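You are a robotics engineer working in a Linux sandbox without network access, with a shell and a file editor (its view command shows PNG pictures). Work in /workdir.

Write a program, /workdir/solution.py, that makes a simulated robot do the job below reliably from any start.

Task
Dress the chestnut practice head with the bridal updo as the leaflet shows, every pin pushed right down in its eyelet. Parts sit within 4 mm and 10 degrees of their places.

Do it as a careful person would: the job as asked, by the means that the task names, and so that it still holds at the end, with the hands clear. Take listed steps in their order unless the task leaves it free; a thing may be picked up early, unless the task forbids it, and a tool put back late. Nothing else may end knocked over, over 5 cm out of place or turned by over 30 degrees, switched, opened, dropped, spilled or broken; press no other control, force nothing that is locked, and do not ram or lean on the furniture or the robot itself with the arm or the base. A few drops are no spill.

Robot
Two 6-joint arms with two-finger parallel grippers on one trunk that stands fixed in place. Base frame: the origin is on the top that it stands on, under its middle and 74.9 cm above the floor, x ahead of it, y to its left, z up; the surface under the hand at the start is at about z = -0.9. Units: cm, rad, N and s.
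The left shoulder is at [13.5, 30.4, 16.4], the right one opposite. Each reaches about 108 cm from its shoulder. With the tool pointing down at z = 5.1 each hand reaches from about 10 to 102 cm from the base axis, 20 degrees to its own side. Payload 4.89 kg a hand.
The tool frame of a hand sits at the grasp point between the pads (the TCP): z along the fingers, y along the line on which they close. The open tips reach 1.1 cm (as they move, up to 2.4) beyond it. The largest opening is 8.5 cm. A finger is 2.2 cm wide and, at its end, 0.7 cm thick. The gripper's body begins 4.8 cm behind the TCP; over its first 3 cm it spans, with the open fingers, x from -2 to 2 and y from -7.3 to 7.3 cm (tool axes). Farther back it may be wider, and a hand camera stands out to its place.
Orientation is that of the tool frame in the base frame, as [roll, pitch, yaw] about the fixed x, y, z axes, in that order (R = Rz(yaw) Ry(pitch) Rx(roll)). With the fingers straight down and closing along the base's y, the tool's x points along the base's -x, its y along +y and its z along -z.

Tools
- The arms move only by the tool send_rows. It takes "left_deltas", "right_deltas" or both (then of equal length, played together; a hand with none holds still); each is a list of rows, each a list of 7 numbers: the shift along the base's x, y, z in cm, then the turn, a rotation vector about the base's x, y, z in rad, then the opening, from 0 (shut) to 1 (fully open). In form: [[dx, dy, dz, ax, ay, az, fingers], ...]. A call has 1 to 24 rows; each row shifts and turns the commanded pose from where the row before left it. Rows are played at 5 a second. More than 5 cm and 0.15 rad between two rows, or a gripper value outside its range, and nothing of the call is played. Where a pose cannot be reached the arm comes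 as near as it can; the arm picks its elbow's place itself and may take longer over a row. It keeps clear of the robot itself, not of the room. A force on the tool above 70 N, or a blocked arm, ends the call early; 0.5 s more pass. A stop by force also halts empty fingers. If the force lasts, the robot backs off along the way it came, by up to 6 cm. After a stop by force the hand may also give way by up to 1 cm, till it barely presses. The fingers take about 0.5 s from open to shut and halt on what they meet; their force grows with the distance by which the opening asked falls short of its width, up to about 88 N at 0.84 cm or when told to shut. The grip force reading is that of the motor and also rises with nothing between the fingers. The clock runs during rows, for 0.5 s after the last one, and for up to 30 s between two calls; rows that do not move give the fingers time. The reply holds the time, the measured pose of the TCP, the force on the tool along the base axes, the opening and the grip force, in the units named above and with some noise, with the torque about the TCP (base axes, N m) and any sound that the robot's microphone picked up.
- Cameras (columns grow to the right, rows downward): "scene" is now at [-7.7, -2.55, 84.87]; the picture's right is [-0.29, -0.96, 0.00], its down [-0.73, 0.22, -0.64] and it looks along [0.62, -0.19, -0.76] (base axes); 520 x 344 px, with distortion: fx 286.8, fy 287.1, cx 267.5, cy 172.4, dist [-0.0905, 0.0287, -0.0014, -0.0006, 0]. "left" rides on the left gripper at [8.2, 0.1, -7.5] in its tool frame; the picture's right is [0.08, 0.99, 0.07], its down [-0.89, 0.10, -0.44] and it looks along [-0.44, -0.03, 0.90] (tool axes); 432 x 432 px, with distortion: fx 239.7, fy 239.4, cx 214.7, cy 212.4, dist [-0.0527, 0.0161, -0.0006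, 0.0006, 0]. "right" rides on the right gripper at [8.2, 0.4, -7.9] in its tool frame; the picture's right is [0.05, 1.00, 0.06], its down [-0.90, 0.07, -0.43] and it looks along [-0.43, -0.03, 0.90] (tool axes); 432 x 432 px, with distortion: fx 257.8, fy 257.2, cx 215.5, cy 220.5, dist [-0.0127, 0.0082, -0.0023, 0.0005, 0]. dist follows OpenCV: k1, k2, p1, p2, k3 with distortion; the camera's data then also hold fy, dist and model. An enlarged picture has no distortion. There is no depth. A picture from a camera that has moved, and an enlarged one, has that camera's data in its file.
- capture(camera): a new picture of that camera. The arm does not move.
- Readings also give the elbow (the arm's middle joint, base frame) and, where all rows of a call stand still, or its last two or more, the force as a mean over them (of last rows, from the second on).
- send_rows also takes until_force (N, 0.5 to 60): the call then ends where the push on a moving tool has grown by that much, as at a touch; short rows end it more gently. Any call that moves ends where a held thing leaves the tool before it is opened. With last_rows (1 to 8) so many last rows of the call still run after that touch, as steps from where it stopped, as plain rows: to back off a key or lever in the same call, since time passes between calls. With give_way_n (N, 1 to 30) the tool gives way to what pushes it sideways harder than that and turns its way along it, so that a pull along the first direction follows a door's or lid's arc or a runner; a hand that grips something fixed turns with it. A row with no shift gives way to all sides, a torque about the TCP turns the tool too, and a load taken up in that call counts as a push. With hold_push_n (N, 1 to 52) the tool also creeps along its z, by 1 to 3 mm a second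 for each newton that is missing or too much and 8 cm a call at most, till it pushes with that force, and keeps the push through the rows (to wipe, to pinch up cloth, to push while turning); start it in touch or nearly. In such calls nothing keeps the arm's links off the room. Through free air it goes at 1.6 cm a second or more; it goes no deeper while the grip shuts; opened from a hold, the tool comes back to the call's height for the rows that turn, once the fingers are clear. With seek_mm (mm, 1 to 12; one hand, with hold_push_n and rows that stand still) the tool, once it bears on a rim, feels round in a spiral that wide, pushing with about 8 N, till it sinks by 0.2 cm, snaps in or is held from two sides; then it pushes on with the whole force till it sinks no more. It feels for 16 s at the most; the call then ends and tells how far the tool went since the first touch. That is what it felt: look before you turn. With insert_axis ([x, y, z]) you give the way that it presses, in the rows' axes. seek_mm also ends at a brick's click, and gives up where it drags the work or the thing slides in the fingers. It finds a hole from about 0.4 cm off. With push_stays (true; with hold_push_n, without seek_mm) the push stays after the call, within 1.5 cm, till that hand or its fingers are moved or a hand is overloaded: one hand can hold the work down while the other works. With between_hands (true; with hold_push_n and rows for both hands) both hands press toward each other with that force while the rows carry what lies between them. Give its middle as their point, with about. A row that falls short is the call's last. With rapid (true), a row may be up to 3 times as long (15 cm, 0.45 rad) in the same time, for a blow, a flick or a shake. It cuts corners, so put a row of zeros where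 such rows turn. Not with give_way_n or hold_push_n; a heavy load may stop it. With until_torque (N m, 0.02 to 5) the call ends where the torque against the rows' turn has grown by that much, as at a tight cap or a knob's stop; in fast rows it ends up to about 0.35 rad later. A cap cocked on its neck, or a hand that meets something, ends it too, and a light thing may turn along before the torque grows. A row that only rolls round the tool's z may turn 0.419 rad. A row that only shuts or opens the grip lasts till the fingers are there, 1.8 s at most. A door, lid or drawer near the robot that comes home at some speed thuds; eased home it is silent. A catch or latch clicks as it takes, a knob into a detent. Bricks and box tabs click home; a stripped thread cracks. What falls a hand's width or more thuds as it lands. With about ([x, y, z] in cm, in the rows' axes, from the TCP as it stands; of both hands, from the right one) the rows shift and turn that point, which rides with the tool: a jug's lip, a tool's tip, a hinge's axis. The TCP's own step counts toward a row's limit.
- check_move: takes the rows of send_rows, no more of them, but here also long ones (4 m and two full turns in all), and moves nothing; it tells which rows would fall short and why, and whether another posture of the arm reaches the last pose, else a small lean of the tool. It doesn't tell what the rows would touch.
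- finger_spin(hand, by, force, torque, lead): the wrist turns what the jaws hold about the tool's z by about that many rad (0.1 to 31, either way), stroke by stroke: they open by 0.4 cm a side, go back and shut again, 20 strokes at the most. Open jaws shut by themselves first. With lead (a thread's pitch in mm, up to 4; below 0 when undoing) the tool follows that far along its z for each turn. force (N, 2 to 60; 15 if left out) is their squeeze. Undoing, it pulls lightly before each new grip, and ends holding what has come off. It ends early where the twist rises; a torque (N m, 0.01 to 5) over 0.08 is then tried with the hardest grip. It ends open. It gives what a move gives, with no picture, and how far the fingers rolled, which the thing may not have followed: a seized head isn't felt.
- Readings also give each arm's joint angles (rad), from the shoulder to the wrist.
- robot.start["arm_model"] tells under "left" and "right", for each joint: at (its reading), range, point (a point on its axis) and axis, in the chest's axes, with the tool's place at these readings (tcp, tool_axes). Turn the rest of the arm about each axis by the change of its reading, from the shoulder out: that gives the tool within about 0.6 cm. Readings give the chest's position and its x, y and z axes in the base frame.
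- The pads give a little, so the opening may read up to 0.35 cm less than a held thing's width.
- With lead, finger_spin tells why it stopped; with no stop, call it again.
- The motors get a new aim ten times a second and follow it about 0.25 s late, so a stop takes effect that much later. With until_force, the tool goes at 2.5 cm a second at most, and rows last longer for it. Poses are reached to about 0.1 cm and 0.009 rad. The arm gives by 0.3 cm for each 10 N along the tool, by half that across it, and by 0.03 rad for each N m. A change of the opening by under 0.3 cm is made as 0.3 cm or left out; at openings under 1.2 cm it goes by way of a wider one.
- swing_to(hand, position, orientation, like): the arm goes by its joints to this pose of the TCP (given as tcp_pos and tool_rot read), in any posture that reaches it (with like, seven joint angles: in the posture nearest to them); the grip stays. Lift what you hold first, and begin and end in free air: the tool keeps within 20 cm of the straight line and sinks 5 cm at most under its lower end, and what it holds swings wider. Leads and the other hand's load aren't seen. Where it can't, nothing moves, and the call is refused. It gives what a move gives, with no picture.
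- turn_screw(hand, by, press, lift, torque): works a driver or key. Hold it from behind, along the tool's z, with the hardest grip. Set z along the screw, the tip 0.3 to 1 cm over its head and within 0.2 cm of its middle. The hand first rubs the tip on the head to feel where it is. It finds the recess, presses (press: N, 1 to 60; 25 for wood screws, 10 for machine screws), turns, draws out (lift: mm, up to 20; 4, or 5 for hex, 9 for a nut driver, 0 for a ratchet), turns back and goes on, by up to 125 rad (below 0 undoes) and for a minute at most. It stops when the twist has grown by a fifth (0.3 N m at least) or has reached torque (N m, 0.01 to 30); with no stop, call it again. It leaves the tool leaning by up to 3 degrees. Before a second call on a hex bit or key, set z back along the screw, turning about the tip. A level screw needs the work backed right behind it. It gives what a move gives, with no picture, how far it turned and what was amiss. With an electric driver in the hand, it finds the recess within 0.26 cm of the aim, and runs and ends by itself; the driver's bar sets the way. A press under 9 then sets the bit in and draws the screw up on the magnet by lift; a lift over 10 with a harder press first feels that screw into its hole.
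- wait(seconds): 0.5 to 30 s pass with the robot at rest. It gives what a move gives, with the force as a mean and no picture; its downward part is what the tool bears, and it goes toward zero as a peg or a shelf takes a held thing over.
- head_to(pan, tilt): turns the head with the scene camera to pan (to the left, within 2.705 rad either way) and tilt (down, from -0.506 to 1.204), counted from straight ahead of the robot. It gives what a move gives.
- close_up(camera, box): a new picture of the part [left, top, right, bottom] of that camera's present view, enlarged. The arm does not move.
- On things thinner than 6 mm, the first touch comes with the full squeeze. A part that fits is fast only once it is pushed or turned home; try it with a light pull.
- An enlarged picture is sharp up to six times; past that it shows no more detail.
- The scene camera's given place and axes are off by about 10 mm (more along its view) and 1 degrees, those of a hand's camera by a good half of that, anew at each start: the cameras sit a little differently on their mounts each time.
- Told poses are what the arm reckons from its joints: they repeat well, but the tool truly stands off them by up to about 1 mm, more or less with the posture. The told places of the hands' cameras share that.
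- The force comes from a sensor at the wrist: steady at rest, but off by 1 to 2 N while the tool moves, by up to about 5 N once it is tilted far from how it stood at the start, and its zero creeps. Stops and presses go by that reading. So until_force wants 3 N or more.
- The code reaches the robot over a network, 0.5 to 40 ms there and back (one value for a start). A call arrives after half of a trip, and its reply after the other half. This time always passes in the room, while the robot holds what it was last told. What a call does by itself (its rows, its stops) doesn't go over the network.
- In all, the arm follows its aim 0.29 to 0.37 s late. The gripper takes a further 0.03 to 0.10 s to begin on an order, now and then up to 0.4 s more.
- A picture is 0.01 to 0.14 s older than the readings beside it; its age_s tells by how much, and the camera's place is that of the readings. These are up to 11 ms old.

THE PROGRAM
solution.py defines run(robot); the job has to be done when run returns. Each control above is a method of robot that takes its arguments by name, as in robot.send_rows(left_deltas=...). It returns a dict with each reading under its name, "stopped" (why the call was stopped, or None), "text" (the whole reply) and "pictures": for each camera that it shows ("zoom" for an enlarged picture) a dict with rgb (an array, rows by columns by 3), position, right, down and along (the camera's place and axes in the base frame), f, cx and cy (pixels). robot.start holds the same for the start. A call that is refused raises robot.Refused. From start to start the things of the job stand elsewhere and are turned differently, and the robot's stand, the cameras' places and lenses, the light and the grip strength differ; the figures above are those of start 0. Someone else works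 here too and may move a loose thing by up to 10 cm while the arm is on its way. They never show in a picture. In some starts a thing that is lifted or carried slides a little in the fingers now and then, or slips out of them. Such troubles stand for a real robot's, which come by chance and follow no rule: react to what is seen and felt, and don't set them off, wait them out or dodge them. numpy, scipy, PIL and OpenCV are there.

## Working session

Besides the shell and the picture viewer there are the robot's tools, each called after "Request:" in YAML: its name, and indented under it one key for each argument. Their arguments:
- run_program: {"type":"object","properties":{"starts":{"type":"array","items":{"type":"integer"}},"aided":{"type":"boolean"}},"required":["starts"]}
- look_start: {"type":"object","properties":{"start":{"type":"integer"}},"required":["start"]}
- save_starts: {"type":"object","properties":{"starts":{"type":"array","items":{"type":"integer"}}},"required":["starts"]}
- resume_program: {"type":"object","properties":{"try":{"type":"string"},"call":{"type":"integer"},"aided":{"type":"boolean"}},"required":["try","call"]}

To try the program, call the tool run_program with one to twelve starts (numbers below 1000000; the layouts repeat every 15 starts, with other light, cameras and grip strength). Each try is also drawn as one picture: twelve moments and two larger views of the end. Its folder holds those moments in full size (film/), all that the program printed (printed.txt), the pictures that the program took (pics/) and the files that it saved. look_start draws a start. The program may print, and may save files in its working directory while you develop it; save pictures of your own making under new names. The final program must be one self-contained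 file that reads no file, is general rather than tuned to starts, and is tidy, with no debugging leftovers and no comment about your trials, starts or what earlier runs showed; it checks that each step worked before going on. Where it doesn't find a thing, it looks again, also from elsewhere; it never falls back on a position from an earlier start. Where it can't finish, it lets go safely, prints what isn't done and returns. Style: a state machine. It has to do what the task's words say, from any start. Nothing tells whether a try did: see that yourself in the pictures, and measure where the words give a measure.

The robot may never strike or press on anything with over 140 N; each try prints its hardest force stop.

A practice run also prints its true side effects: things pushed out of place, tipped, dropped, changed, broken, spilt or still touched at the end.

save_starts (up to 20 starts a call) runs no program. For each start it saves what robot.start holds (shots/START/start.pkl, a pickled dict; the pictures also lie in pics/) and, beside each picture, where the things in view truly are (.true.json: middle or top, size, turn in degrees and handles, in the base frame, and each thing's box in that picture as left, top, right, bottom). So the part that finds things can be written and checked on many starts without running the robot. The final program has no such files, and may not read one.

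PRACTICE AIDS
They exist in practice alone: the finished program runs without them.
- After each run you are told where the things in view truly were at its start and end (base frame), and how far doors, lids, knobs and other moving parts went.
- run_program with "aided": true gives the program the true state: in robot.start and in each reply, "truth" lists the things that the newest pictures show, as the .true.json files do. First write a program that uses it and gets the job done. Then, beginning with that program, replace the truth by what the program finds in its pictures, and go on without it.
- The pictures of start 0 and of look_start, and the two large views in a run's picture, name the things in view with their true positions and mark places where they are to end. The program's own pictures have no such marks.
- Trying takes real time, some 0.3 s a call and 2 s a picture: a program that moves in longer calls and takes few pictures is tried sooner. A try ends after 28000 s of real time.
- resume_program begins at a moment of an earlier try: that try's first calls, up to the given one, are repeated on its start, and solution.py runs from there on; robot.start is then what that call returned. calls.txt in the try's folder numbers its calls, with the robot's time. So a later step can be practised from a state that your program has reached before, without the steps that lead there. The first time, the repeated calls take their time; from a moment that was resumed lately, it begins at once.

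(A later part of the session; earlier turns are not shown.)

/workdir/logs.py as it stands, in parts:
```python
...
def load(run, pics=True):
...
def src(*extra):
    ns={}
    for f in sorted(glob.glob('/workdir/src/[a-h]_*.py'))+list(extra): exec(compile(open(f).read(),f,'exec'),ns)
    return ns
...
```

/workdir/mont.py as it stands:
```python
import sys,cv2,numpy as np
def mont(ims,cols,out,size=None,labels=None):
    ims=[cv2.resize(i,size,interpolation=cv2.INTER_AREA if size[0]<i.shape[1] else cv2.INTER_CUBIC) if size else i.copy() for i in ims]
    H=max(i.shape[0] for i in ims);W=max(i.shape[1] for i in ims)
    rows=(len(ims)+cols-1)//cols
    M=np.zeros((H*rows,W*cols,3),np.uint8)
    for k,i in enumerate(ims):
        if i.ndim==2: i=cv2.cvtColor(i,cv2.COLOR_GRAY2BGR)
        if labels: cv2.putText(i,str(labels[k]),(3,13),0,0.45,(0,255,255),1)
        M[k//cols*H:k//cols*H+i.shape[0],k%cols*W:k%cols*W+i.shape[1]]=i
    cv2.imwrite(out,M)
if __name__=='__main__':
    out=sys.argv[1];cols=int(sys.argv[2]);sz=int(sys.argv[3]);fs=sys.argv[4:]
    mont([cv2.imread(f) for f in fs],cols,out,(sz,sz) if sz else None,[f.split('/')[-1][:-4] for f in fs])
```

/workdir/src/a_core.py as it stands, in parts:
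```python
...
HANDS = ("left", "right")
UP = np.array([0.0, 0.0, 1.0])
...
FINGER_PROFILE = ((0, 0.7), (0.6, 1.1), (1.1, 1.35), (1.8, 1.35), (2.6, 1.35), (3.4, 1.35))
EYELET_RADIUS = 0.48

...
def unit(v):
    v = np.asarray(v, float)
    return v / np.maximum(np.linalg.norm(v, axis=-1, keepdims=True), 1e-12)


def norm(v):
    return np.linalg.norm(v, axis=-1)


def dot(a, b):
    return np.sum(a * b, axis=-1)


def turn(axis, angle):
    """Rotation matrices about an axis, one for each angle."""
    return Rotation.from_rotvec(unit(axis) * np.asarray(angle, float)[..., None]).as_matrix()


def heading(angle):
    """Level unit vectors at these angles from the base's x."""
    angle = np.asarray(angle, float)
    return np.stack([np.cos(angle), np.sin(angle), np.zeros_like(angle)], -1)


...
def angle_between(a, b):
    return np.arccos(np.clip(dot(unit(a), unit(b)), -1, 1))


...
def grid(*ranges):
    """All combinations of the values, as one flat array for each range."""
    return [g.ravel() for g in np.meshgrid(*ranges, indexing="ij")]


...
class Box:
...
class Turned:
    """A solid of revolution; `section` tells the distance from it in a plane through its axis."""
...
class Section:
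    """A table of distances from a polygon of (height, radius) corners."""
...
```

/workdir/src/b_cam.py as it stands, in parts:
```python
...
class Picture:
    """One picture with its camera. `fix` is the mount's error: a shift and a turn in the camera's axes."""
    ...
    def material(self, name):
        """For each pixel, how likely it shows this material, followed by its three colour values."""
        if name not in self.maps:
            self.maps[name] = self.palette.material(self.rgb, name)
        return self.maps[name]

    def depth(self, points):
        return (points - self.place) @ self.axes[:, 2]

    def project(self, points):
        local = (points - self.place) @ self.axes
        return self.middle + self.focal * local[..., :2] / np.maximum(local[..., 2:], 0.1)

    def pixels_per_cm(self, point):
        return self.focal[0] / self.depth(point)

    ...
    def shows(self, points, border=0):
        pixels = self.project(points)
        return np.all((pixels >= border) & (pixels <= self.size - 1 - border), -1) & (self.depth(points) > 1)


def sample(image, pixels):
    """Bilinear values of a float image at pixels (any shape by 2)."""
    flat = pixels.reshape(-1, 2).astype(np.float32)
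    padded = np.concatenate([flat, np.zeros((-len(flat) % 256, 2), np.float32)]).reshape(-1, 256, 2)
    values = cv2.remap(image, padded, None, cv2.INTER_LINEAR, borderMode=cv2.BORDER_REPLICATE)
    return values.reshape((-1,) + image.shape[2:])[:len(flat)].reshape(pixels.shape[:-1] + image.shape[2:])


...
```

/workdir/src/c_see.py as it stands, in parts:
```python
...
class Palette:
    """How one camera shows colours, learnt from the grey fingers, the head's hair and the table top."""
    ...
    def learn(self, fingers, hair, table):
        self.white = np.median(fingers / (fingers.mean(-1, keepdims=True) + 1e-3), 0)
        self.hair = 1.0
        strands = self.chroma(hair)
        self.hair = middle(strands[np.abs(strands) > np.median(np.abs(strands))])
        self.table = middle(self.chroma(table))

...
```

```bash
cd /workdir
cat > src/d_shape.py <<'E'


# ---------------------------------------------------------------- shapes of the things

class Piece:
    """A convex piece of one material: the hull of discs (x, y, z, radius) that lie square to the thing's z."""

    def __init__(self, material, discs, marks=16, weight=1.0):
        self.material, self.discs, self.marks, self.weight = material, np.array(discs, float), marks, weight
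        self.thickness = self.discs[:, 3].max() or np.inf
        half = (-0.03, 0.03, 0.5, 1.0, 1.57, 2.14, 2.64) if self.discs[:, 3].any() else np.arange(15) * np.pi / 15
        self.angles = np.r_[half, np.pi + np.array(half)]

    def outline(self, centres, frames, picture):
        """For each pose: evenly spaced pixels of the outline, their outward normals, and its length in pixels."""
        spots = (centres - picture.place)[:, None] + self.discs[:, :3] @ frames.transpose(0, 2, 1)
        sight, axis = unit(spots.mean(1)), frames[:, None, :, 2]
        side = unit(np.cross(axis[:, 0], sight))
        ways = (np.cos(self.angles)[:, None] * side[:, None]
                + np.sin(self.angles)[:, None] * np.cross(sight, side)[:, None])
        spokes = ways - dot(ways, axis)[..., None] * axis
        extents = ways @ spots.transpose(0, 2, 1) + norm(spokes)[..., None] * self.discs[:, 3]
        outermost = (extents / dot(spots, sight[:, None])[:, None]).argmax(-1)
        each = np.arange(len(centres))[:, None]
        corners = picture.project(picture.place + spots[each, outermost] + self.discs[outermost, 3:] * unit(spokes))

        edges = np.roll(corners, -1, 1) - corners
        ends = np.cumsum(norm(edges), 1)
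        marks = ends[:, -1:] * (np.arange(self.marks) + 0.5) / self.marks
        edge = (ends[:, None] < marks[..., None]).sum(-1)
        along = unit(edges[each, edge])
        pixels = (corners + edges)[each, edge] - along * (ends[each, edge] - marks)[..., None]
        return pixels, along[..., ::-1] * [1, -1], ends[:, -1]


class Shape:
    """A thing turned about its z. Profiles are (height, radius) from the bottom up."""

    def __init__(self, name, profiles, scale, bore=0.0):
        self.name = name
        profiles = [(material, scale * np.array(profile, float)) for material, profile in profiles]
        self.pieces = [Piece(material, np.c_[np.zeros((len(profile), 2)), profile], 20) for material, profile in profiles]
        corners = np.vstack([profile for _, profile in profiles])
        self.bottom, self.top, self.radius = corners[0, 0], corners[-1, 0], corners[:, 1].max()
        corners[:, 1] = np.maximum(corners[:, 1], 0.25)
        inner = corners[::-1] * [1, -1] + [0, self.radius + scale * bore if bore else 0]
        self.section = Section(np.vstack([corners, inner]))

    def obstacles(self, centre, axes):
        return [Turned(self.section, centre, axes[:, 2])]


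class Pin(Shape):
    """Its origin is the middle of its head; `collar` is the height of the face that rests on the eyelet."""

    def __init__(self, name, length, collar, head, scale):
        shaft = ("brass", [(-length, 0.03), (0.3 - length, 0.135), (-collar, 0.135)])
        super().__init__(name, [shaft] + head, scale)
        self.collar, self.material = -collar * scale, head[-1][0]
        self.balls = np.array([(0, 0, 0, 1.15 * self.radius)]
                              + [(0, 0, z, 0.5) for z in np.linspace(self.bottom + 0.3, -1, 4)])


class Hoop(Shape):
    """The bun or the plait ring: a round wall of hair with a circle of eyelets on top."""

    def __init__(self, name, profile, bore, count, circle, proud, scale):
        super().__init__(name, [("hair", profile)], scale, bore)
        self.bore, self.pitch = bore * scale, 2 * np.pi / count
        self.eyelets = circle * scale * heading(np.arange(count) * self.pitch) + self.top * UP
        self.pieces[0].marks, self.pieces[0].weight = 40, 0.25
        self.pieces[0].angles = np.arange(36) * np.pi / 18
        self.pieces += [Piece("brass", [(*(eyelet - drop * UP), EYELET_RADIUS * scale) for drop in (0, proud)], 10)
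                        for eyelet in self.eyelets]
        wall = (self.radius - self.bore) / 2
        self.balls = np.c_[(self.bore + wall) * heading(np.arange(12) * np.pi / 6), np.full(12, wall + 0.4)]


class Block:
    """A wooden pin holder."""

    def __init__(self, size):
        self.name, self.size = "holder", size
        self.pieces = [Piece("wood", np.c_[Box(np.zeros(3), np.eye(3), size).corners(), np.zeros(8)], 48)]

    def obstacles(self, centre, axes):
        return [Box(centre, axes, self.size)]


class Easel:
    """The leaflet: a board that leans back over its foot plate, with two struts behind it."""

    def __init__(self, width):
        self.name, self.width = "leaflet", width
        self.pieces = [Piece("card", [(x * width, y * width, z * width, 0) for y in (-0.5, 0.5)
                                      for x, z in ((0.23, 0), (-0.23, 0), (-0.124, 0.632))], 80)]

    def obstacles(self, centre, axes):
        boxes = (((0.053, 0, 0.316), -0.51, (0.015, 1, 0.724)), ((0, 0, 0), 0, (0.46, 1, 0.02)),
                 ((-0.1, 0, 0.2), 0, (0.24, 0.62, 0.4)))
        return [Box(centre + axes @ at * self.width, axes @ turn([0, 1, 0], lean), np.array(size) * self.width)
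                for at, lean, size in boxes]


def kit(scale):
    """The shapes of the head and of the updo's parts at this size."""
    ball = [(-0.73 * np.cos(a), 0.73 * np.sin(a)) for a in np.linspace(0.2, 2.95, 7)]
    shapes = [
        Shape("head", [("hair", [(-23.05, 6.1), (-22.3, 6.1), (-22.1, 4.6), (-19, 4.4), (-16.6, 6.6), (-14, 8.0),
                                 (-10.5, 8.5), (-7, 8.1), (-5, 7.2), (-3.7, 6.0), (-2.8, 4.5), (-2.4, 1.2),
                                 (-0.3, 1.1), (0, 0.5)])], scale),
        Hoop("bun", [(-1.68, 3.5), (-1.2, 4.2), (-0.6, 4.47), (0, 4.5), (0.6, 4.45), (1.2, 4.1), (1.62, 3.3)],
             1.35, 5, 3.07, 0.03, scale),
        Hoop("ring", [(-1.1, 6.4), (-0.6, 7.05), (0, 7.25), (0.6, 7.0), (1.0, 6.5)], 5.0, 8, 6.09, 0.2, scale),
        Pin("pearl", 2.87, 1.02, [("brass", [(-1.02, 0.54), (-0.82, 0.54)]), ("pearl", ball)], scale),
        Pin("blossom", 2.7, 0.85, [("brass", [(-0.85, 0.54), (-0.68, 0.54)]),
                                   ("blossom", [(-0.55, 0.5), (-0.3, 0.78), (0, 0.93), (0.3, 1.0), (0.45, 0.6)])], scale),
        Pin("curl", 3.42, 0.8, [("hair", [(-0.8, 1.29), (0.8, 1.29)])], scale),
        Pin("rose", 5.1, 3.2, [("stem", [(-3.2, 0.54), (-2.8, 0.54)]), ("stem", [(-2.6, 0.39), (-1.2, 0.42)]),
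                               ("rose", [(-0.75, 0.85), (-0.35, 1.3), (0.1, 1.48), (0.35, 1.3), (0.7, 0.6)])], scale)]
    return {shape.name: shape for shape in shapes}


# ---------------------------------------------------------------- fitting a shape to pictures

EDGE_TRUST = {"pearl": 1.0, "brass": 0.7}


def edge_match(piece, centres, frames, picture, spread):
    """For each pose: the share of the piece's outline that the picture bears out, and its length in cm."""
    pixels, normals, length = piece.outline(centres, frames, picture)
    density = picture.pixels_per_cm(centres.mean(0))
    image = picture.material(piece.material)
    inside = sample(image, pixels - normals * min(max(spread * density, 1.0), piece.thickness * density))
    outside = sample(image, pixels + normals * max(spread * density, 1.2))
    step = dot(inside[..., 1:] - outside[..., 1:], inside[..., 1:] - outside[..., 1:])
    alike = 1 - EDGE_TRUST.get(piece.material, 0.0) * step / (step + (0.01 if piece.material == "pearl" else 0.06))
    framed = np.all((pixels > 1) & (pixels < picture.size - 2), -1)
    return (framed * inside[..., 0] * (1 - outside[..., 0] * alike)).mean(1), length / density


def outline_scores(pieces, centres, frames, pictures, spread):
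    """For each pose, the length of outline that the pictures bear out, to within `spread`."""
    scores = np.zeros(len(centres))
    for picture, piece in itertools.product(pictures, pieces):
        share, length = edge_match(piece, centres, frames, picture, spread)
        scores += piece.weight * share * length
    return scores / max(len(pictures), 1)


def climb(score, centre, axes, shifts, turns, spreads, count=100):
    """Improves a pose by the cross-entropy method, with one round for each of the narrowing `spreads`."""
    random = np.random.default_rng(0)
    mean, covariance = np.zeros(6), np.diag(np.r_[np.ones(3) * shifts, np.ones(3) * turns] ** 2)
    best = mean
    for spread in spreads:
        tries = np.vstack([mean, best, random.multivariate_normal(mean, covariance, count)])
        scores = score(centre + tries[:, :3], Rotation.from_rotvec(tries[:, 3:]).as_matrix() @ axes, spread)
        elite = tries[np.argsort(-scores)[:count // 8]]
        covariance = 0.25 * covariance + 0.75 * (elite - mean).T @ (elite - mean) / len(elite)
        mean, best = elite.mean(0), elite[0]
    return scores.max(), centre + mean[:3], Rotation.from_rotvec(mean[3:]).as_matrix() @ axes


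def frames_along(axes):
    """Some frame for each z axis."""
    first = unit(np.cross(axes, [0.6, 0.64, 0.48]))
    return np.stack([first, np.cross(axes, first), axes], -1)


def all_ways(count):
    """Unit vectors spread evenly over the sphere."""
    z = np.linspace(1, -1, count)
    return heading(2.39996 * np.arange(count)) * np.sqrt(1 - z * z)[:, None] + z[:, None] * UP


class Thing:
    """A shape at a place."""

    def __init__(self, shape, centre, axes=np.eye(3)):
        self.shape, self.name, self.centre, self.axes = shape, shape.name, np.asarray(centre, float), axes

    @property
    def axis(self):
        return self.axes[:, 2]

    def obstacles(self):
        return self.shape.obstacles(self.centre, self.axes)

    def shares(self, pictures, piece, spread=0.15):
        """How much of one piece's outline each picture bears out."""
        return np.array([edge_match(self.shape.pieces[piece], self.centre[None], self.axes[None], picture, spread)[0][0]
                         for picture in pictures])


def pin_scorer(shape, pictures, floor):
    """Scores poses of a pin; it cannot reach below the floor, and where no shaft shows it stands upright."""
    def score(centres, frames, spread):
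        rise = frames[:, 2, 2]
        sunk = np.maximum(floor - 0.2 - centres[:, 2] - shape.bottom * rise, 0)
        return outline_scores(shape.pieces, centres, frames, pictures, spread) + 0.5 * rise - 3 * sunk
    return score


def fit_pin(shape, near, pictures, floor, leeway=0.4):
    """The pin of this shape that fits the pictures best with its head near the given place."""
    score = pin_scorer(shape, pictures, floor)
    _, centre, _ = climb(lambda c, f, spread: outline_scores(shape.pieces[-1:], c, f, pictures, spread),
                         near, np.eye(3), leeway, 1.5, (0.5, 0.5, 0.4, 0.3, 0.3), 80)
    frames = frames_along(all_ways(700))
    scores = score(np.tile(centre, (len(frames), 1)), frames, 0.3)
    fits = []
    for _ in range(3):
        start = frames[scores.argmax()]
        scores[angle_between(frames[:, :, 2], start[:, 2]) < 0.5] = -np.inf
        fits.append(climb(score, centre, start, 0.15, 0.12, (0.3, 0.25, 0.2, 0.2), 80))
    _, centre, axes = max(fits, key=lambda fit: fit[0])
    return Thing(shape, *climb(score, centre, axes, 0.08, 0.06, np.geomspace(0.2, 0.06, 8))[1:])
E
sed -i 's/^EYELET_RADIUS = 0.48/EYELET_RADIUS = 0.47/' src/a_core.py
cat > data.py <<'E'
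from logs import *
from mont import mont
import time
globals().update(src())
STARTS=(15,17,18,19,21,22,23,24,25,26,27,28)
NAMES={'hair bun':'bun','plait ring':'ring','pin curl':'curl','pearl pin':'pearl','blossom pin':'blossom','rose pin':'rose'}
class D:
    def __init__(s,n):
        run=f'/workdir/runs/022_start{n}'; s.L=L=load(run)
        s.things=pickle.load(open(run+'/things.pkl','rb'))
        c={h:pickle.load(open(f'{run}/{h}.pkl','rb')) for h in HANDS}
        s.top=(c['left'][0]+c['right'][0])/2; s.yaw=c['left'][2]
        ring=[t for t in s.things if 'ring' in t['name']][0]; s.scale=ring['size'][0]/14.5
        s.floor=s.top[2]-23.05*s.scale
        s.pal={h:Palette() for h in HANDS}; s.P={}; s.cal=c
        for l in L:
            if l['n'] and l['pic'] is not None and l['tag']!='scene':
                h=l['kw']['camera']; s.P.setdefault(l['tag'],[]).append(Picture(l['pic'],c[h][1],s.pal[h]))
        for h in HANDS:
            r=L[0]['rep']; p=Picture(r['pictures'][h],c[h][1])
            A=Rotation.from_euler('xyz',r[h+'_tool_rot']).as_matrix()
            x,y,z=grid(np.linspace(-.7,.7,6),(-4.25,4.25),np.linspace(-2,0.6,12))
            col=lambda ps,pts: np.vstack([sample(q.rgb.astype(np.float32),q.project(pts))[q.shows(pts)] for q in ps])
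            fingers=col([p],r[h+'_tcp_pos']+np.stack([x,y,z],1)@A.T)
            a,rr=grid(np.arange(60)*np.pi/30,np.arange(2,5.5,0.3))
            hair=col(s.P['calib '+h],s.top-2.7*UP+heading(a)*rr[:,None])
            x,y=grid(np.arange(-22,14.),np.arange(-45,45.))
            table=col(s.P['survey '+h],(s.top*[1,1,0]+np.stack([x,y,0*x],1)@turn(UP,s.yaw).T))
            s.pal[h].learn(fingers,hair,table)
        s.kit=kit(s.scale); s.survey=s.P['survey left']+s.P['survey right']
def draw(p,things,im=None,k=1):
    im=cv2.resize(p.rgb[:,:,::-1],None,fx=k,fy=k) if im is None else im
    for t in things:
        if p.depth(t.centre)<3: continue
        for pc in t.shape.pieces:
            px,nn,_=pc.outline(t.centre[None],t.axes[None],p)
            for q in px[0]: cv2.circle(im,tuple(np.clip((q+.5)*k-.5,-9999,9999).round().astype(int).tolist()),1,(255,255,0),-1)
    return im
def classes(p):
    C={'table':(0,90,0),'wood':(120,200,230),'hair':(0,60,160),'brass':(0,160,0),'stem':(255,255,0),'rose':(0,0,255),'blossom':(255,0,0),'pearl':(70,0,70)}
    return np.clip(sum(p.material(m)[...,:1]*np.array(c) for m,c in C.items() if m!='brass'),0,255).astype(np.uint8)
E
cat > /tmp/v.py <<'E'
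import sys; sys.path.insert(0,'/workdir')
from data import *
ims=[];lab=[]
for n in STARTS:
    d=D(n)
    print(n,round(d.scale,3),round(d.floor,2),[t['foot_top_z'][0] for t in d.things if 'bun' in t['name']],[(d.pal[h].white.round(2),np.round(d.pal[h].hair,2),np.round(d.pal[h].table,2)) for h in HANDS])
    for p in (d.P['survey right'][0],d.P['survey left'][3]):
        ims+=[p.rgb[:,:,::-1],classes(p)]; lab+=[n,'']
mont(ims,8,'/workdir/tmp/a.png',(230,230),lab)
E
python3 /tmp/v.py | sed 's/np.complex[0-9]*//g; s/array//g; s/, dtype=float32//g'
```

```text
15 0.938 -0.89 [-0.9] [(([1.08, 1.01, 0.91]), (0.61+0.19j), (-0.18+0.07j)), (([1.04, 1.02, 0.93]), (0.55+0.14j), (-0.25+0.03j))]
17 1.069 -0.83 [-0.9] [(([1.12, 0.99, 0.87]), (0.6+0.36j), (-0.11+0.13j)), (([1.1 , 1.04, 0.87]), (0.72+0.34j), (-0.03+0.06j))]
18 0.945 -0.27 [-0.2] [(([1.05, 0.98, 0.96]), (0.64+0.32j), (-0.17+0.08j)), (([1.05, 1.02, 0.93]), (0.65+0.27j), (-0.24-0.03j))]
19 1.0 -0.42 [-0.4] [(([1.03, 1.01, 0.96]), (0.67+0.17j), (-0.18+0.12j)), (([0.99, 1.03, 0.97]), (0.71+0.17j), (-0.12+0.11j))]
21 1.076 -0.54 [-0.6] [(([1.03, 0.99, 0.97]), (0.53+0.33j), (-0.21+0.22j)), (([1.03, 1.  , 0.96]), (0.53+0.32j), (-0.21+0.19j))]
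22 0.938 -0.12 [-0.2] [(([1.01, 1.02, 0.97]), (0.64+0.28j), (-0.12-0j)), (([0.98, 1.04, 0.99]), (0.71+0.29j), (-0.05-0.02j))]
23 1.055 -0.76 [-0.8] [(([1.14, 1.01, 0.84]), (0.78+0.52j), (-0.18+0.12j)), (([1.13, 0.96, 0.9 ]), (0.71+0.55j), (-0.12+0.22j))]
24 1.041 -0.4 [-0.5] [(([1.05, 1.02, 0.91]), (0.6+0.22j), (-0.26-0.09j)), (([1.02, 1.02, 0.96]), (0.58+0.22j), (-0.24-0.07j))]
25 0.959 -0.28 [-0.4] [(([1.07, 0.98, 0.95]), (0.57+0.3j), (-0.21+0.13j)), (([1.07, 1.05, 0.88]), (0.65+0.26j), (-0.25-0.03j))]
26 1.083 -0.26 [-0.2] [(([1.12, 0.97, 0.91]), (0.56+0.26j), (-0.25+0.16j)), (([1.05, 1.04, 0.91]), (0.68+0.22j), (-0.13+0.01j))]
27 1.034 -0.08 [-0.1] [(([1.01, 0.99, 1.  ]), (0.61+0.13j), (-0.16+0.14j)), (([0.97, 1.02, 1.01]), (0.66+0.12j), (-0.09+0.1j))]
28 0.938 -0.39 [-0.5] [(([1.12, 0.99, 0.89]), (0.67+0.22j), (-0.22+0.06j)), (([1.14, 1.01, 0.85]), (0.62+0.16j), (-0.3-0.04j))]
```

View /workdir/tmp/a.png

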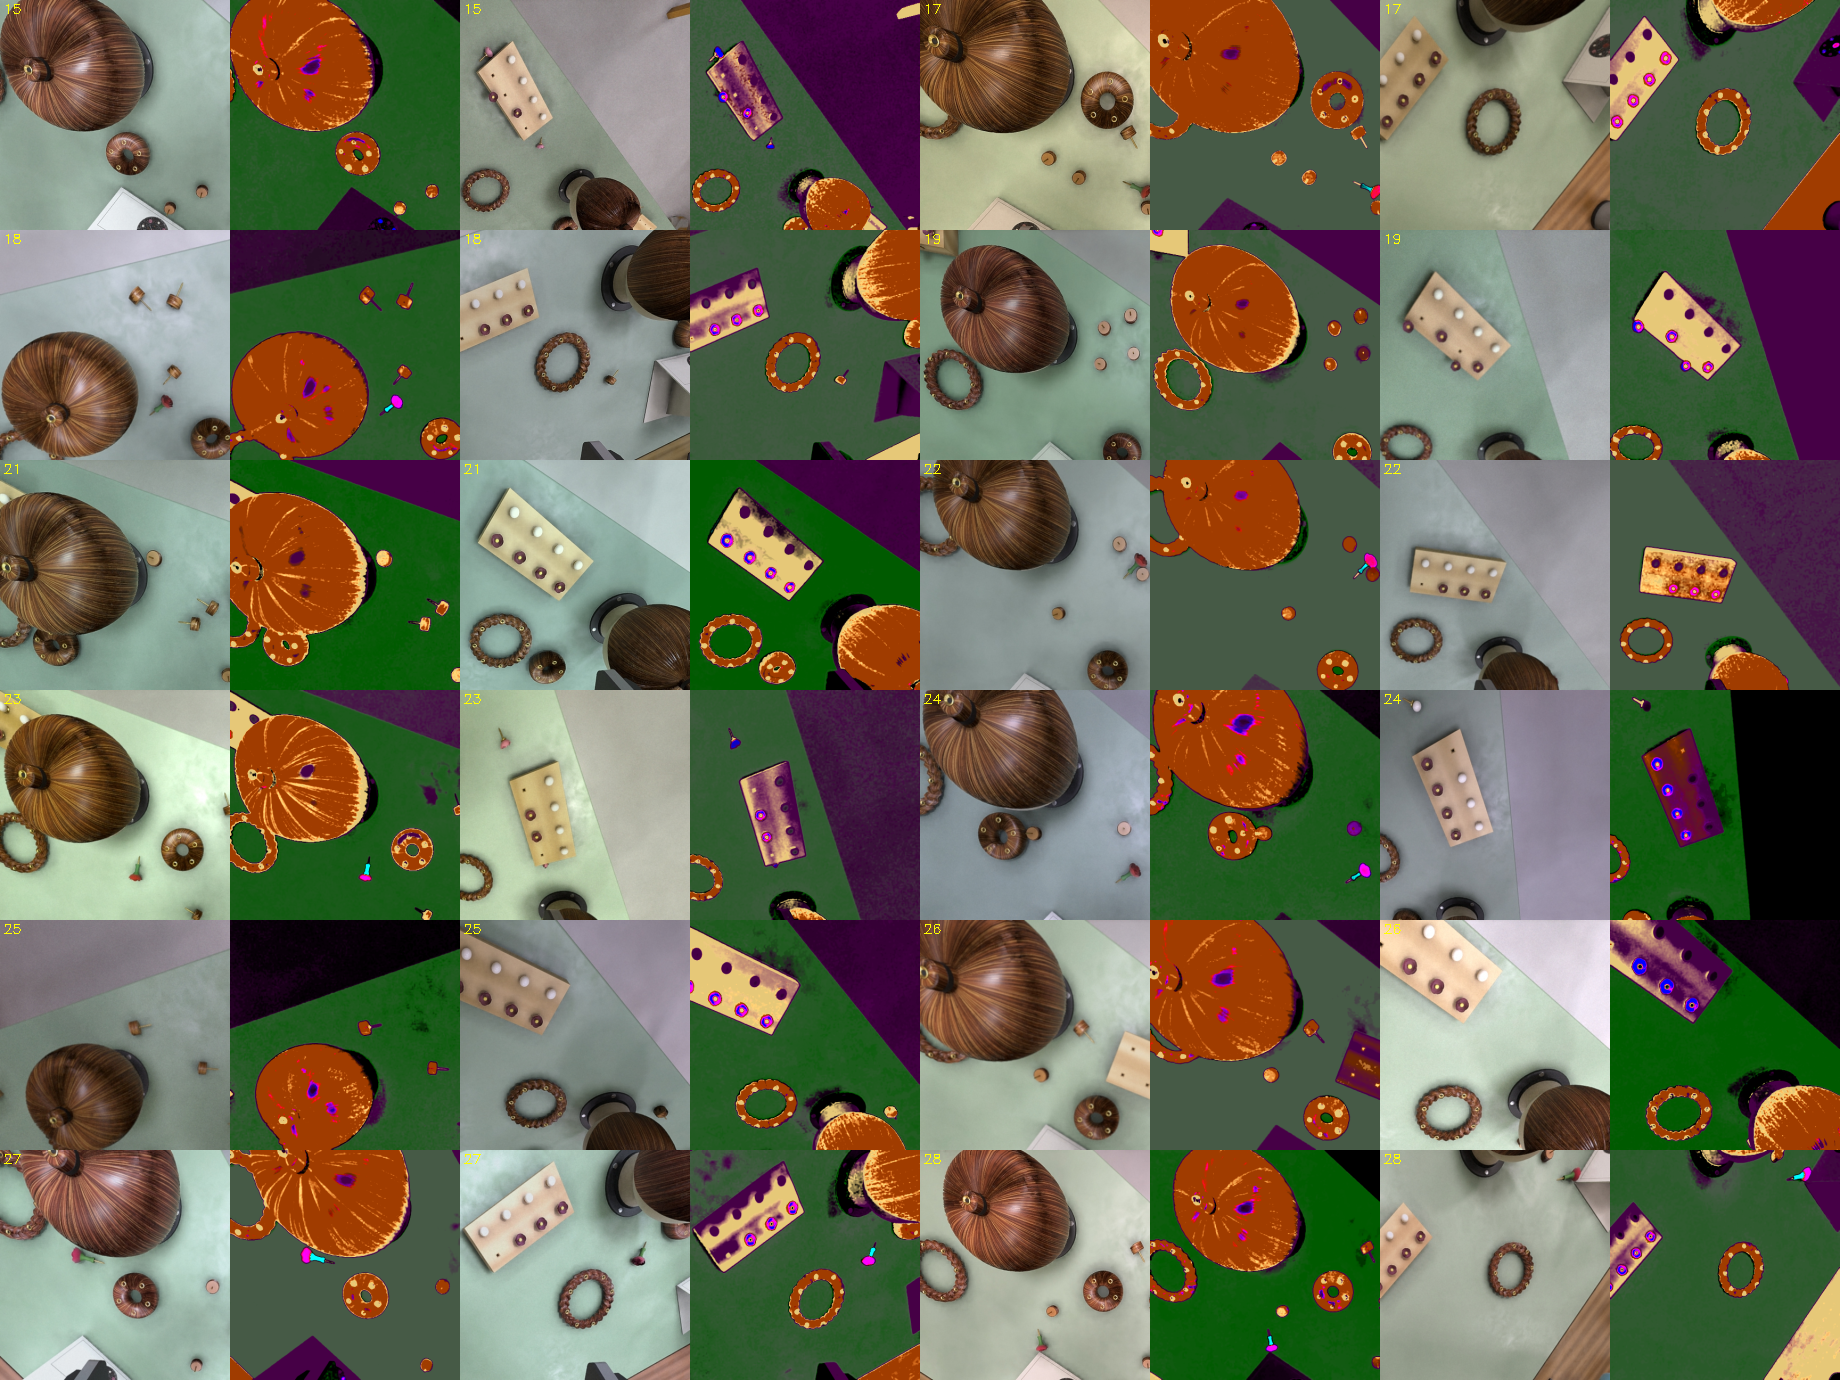

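```bash
cd /workdir && ls -la . src runs | head -120
```

```text
.:
total 144
drwxr-xr-x  9 agent agent  4096 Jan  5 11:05 .
drwxr-xr-x 22 root  root   4096 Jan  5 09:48 ..
drwxr-xr-x  2 agent agent  4096 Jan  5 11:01 __pycache__
-rwxr-xr-x  1 agent agent   131 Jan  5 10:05 build.sh
-rw-r--r--  1 agent agent  2457 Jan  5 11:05 data.py
-rw-r--r--  1 agent agent 29297 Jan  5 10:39 layouts.pkl
-rw-r--r--  1 agent agent  1971 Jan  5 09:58 lib0.py
-rw-r--r--  1 agent agent  1530 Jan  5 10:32 logs.py
-rw-r--r--  1 agent agent   824 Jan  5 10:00 mont.py
drwxr-xr-x  2 agent agent  4096 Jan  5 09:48 pics
-rw-r--r--  1 agent agent   479 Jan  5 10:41 pv.py
drwxr-xr-x 46 agent agent  4096 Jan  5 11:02 runs
drwxr-xr-x 18 agent agent  4096 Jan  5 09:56 shots
-rw-r--r--  1 agent agent   899 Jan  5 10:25 show.py
-rw-r--r--  1 agent agent 40293 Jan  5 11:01 solution.py
drwxr-xr-x  2 agent agent  4096 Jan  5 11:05 src
drwxr-xr-x  3 agent agent  4096 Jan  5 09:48 start0
drwxr-xr-x  2 agent agent  4096 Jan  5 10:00 tmp

runs:
total 184
drwxr-xr-x 46 agent agent 4096 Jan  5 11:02 .
drwxr-xr-x  9 agent agent 4096 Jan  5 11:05 ..
drwxr-xr-x  3 agent agent 4096 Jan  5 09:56 002_start0
drwxr-xr-x  4 agent agent 4096 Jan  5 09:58 003_start0
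drwxr-xr-x  4 agent agent 4096 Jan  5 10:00 004_start0
drwxr-xr-x  4 agent agent 4096 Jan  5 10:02 005_start0
drwxr-xr-x  4 agent agent 4096 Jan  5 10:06 006_start4
drwxr-xr-x  4 agent agent 4096 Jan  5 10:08 007_start0
drwxr-xr-x  4 agent agent 4096 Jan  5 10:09 007_start10
drwxr-xr-x  4 agent agent 4096 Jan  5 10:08 007_start11
drwxr-xr-x  4 agent agent 4096 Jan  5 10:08 007_start12
drwxr-xr-x  4 agent agent 4096 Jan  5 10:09 007_start13
drwxr-xr-x  4 agent agent 4096 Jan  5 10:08 007_start2
drwxr-xr-x  4 agent agent 4096 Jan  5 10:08 007_start3
drwxr-xr-x  4 agent agent 4096 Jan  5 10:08 007_start4
drwxr-xr-x  4 agent agent 4096 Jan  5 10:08 007_start6
drwxr-xr-x  4 agent agent 4096 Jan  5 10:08 007_start7
drwxr-xr-x  4 agent agent 4096 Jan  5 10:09 007_start8
drwxr-xr-x  4 agent agent 4096 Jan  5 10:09 007_start9
drwxr-xr-x  4 agent agent 4096 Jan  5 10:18 008_start0
drwxr-xr-x  4 agent agent 4096 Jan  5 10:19 008_start4
drwxr-xr-x  4 agent agent 4096 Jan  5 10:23 009_start4
drwxr-xr-x  4 agent agent 4096 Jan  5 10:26 010_start4
drwxr-xr-x  4 agent agent 4096 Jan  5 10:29 011_start4
drwxr-xr-x  4 agent agent 4096 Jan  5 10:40 012_start4
drwxr-xr-x  4 agent agent 4096 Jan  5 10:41 013_start4
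drwxr-xr-x  4 agent agent 4096 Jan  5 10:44 014_start4
drwxr-xr-x  4 agent agent 4096 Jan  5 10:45 015_start4
drwxr-xr-x  4 agent agent 4096 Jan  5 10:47 016_start4
drwxr-xr-x  4 agent agent 4096 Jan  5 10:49 017_start4
drwxr-xr-x  4 agent agent 4096 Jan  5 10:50 018_start4
drwxr-xr-x  4 agent agent 4096 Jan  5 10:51 019_start4
drwxr-xr-x  4 agent agent 4096 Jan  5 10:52 020_start4
drwxr-xr-x  4 agent agent 4096 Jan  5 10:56 021_start4
drwxr-xr-x  4 agent agent 4096 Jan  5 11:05 022_start15
drwxr-xr-x  4 agent agent 4096 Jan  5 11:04 022_start17
drwxr-xr-x  4 agent agent 4096 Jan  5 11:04 022_start18
drwxr-xr-x  4 agent agent 4096 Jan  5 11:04 022_start19
drwxr-xr-x  4 agent agent 4096 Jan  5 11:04 022_start21
drwxr-xr-x  4 agent agent 4096 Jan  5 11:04 022_start22
drwxr-xr-x  4 agent agent 4096 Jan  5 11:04 022_start23
drwxr-xr-x  4 agent agent 4096 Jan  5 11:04 022_start24
drwxr-xr-x  4 agent agent 4096 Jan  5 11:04 022_start25
drwxr-xr-x  4 agent agent 4096 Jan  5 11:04 022_start26
drwxr-xr-x  4 agent agent 4096 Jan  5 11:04 022_start27
drwxr-xr-x  4 agent agent 4096 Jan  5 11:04 022_start28

src:
total 84
drwxr-xr-x 2 agent agent  4096 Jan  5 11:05 .
drwxr-xr-x 9 agent agent  4096 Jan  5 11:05 ..
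-rw-r--r-- 1 agent agent 11794 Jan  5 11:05 a_core.py
-rw-r--r-- 1 agent agent  3464 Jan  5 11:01 b_cam.py
-rw-r--r-- 1 agent agent  9768 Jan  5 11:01 c_see.py
-rw-r--r-- 1 agent agent 11351 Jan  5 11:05 d_shape.py
-rw-r--r-- 1 agent agent  1031 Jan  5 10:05 dbg.py
-rw-r--r-- 1 agent agent 10359 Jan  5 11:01 f_arm.py
-rw-r--r-- 1 agent agent  2203 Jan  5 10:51 x0.py
-rw-r--r-- 1 agent agent  3173 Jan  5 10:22 x1.py
-rw-r--r-- 1 agent agent  1205 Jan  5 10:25 x2.py
-rw-r--r-- 1 agent agent   845 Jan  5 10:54 x3.py
-rw-r--r-- 1 agent agent  3877 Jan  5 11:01 x4.py
```

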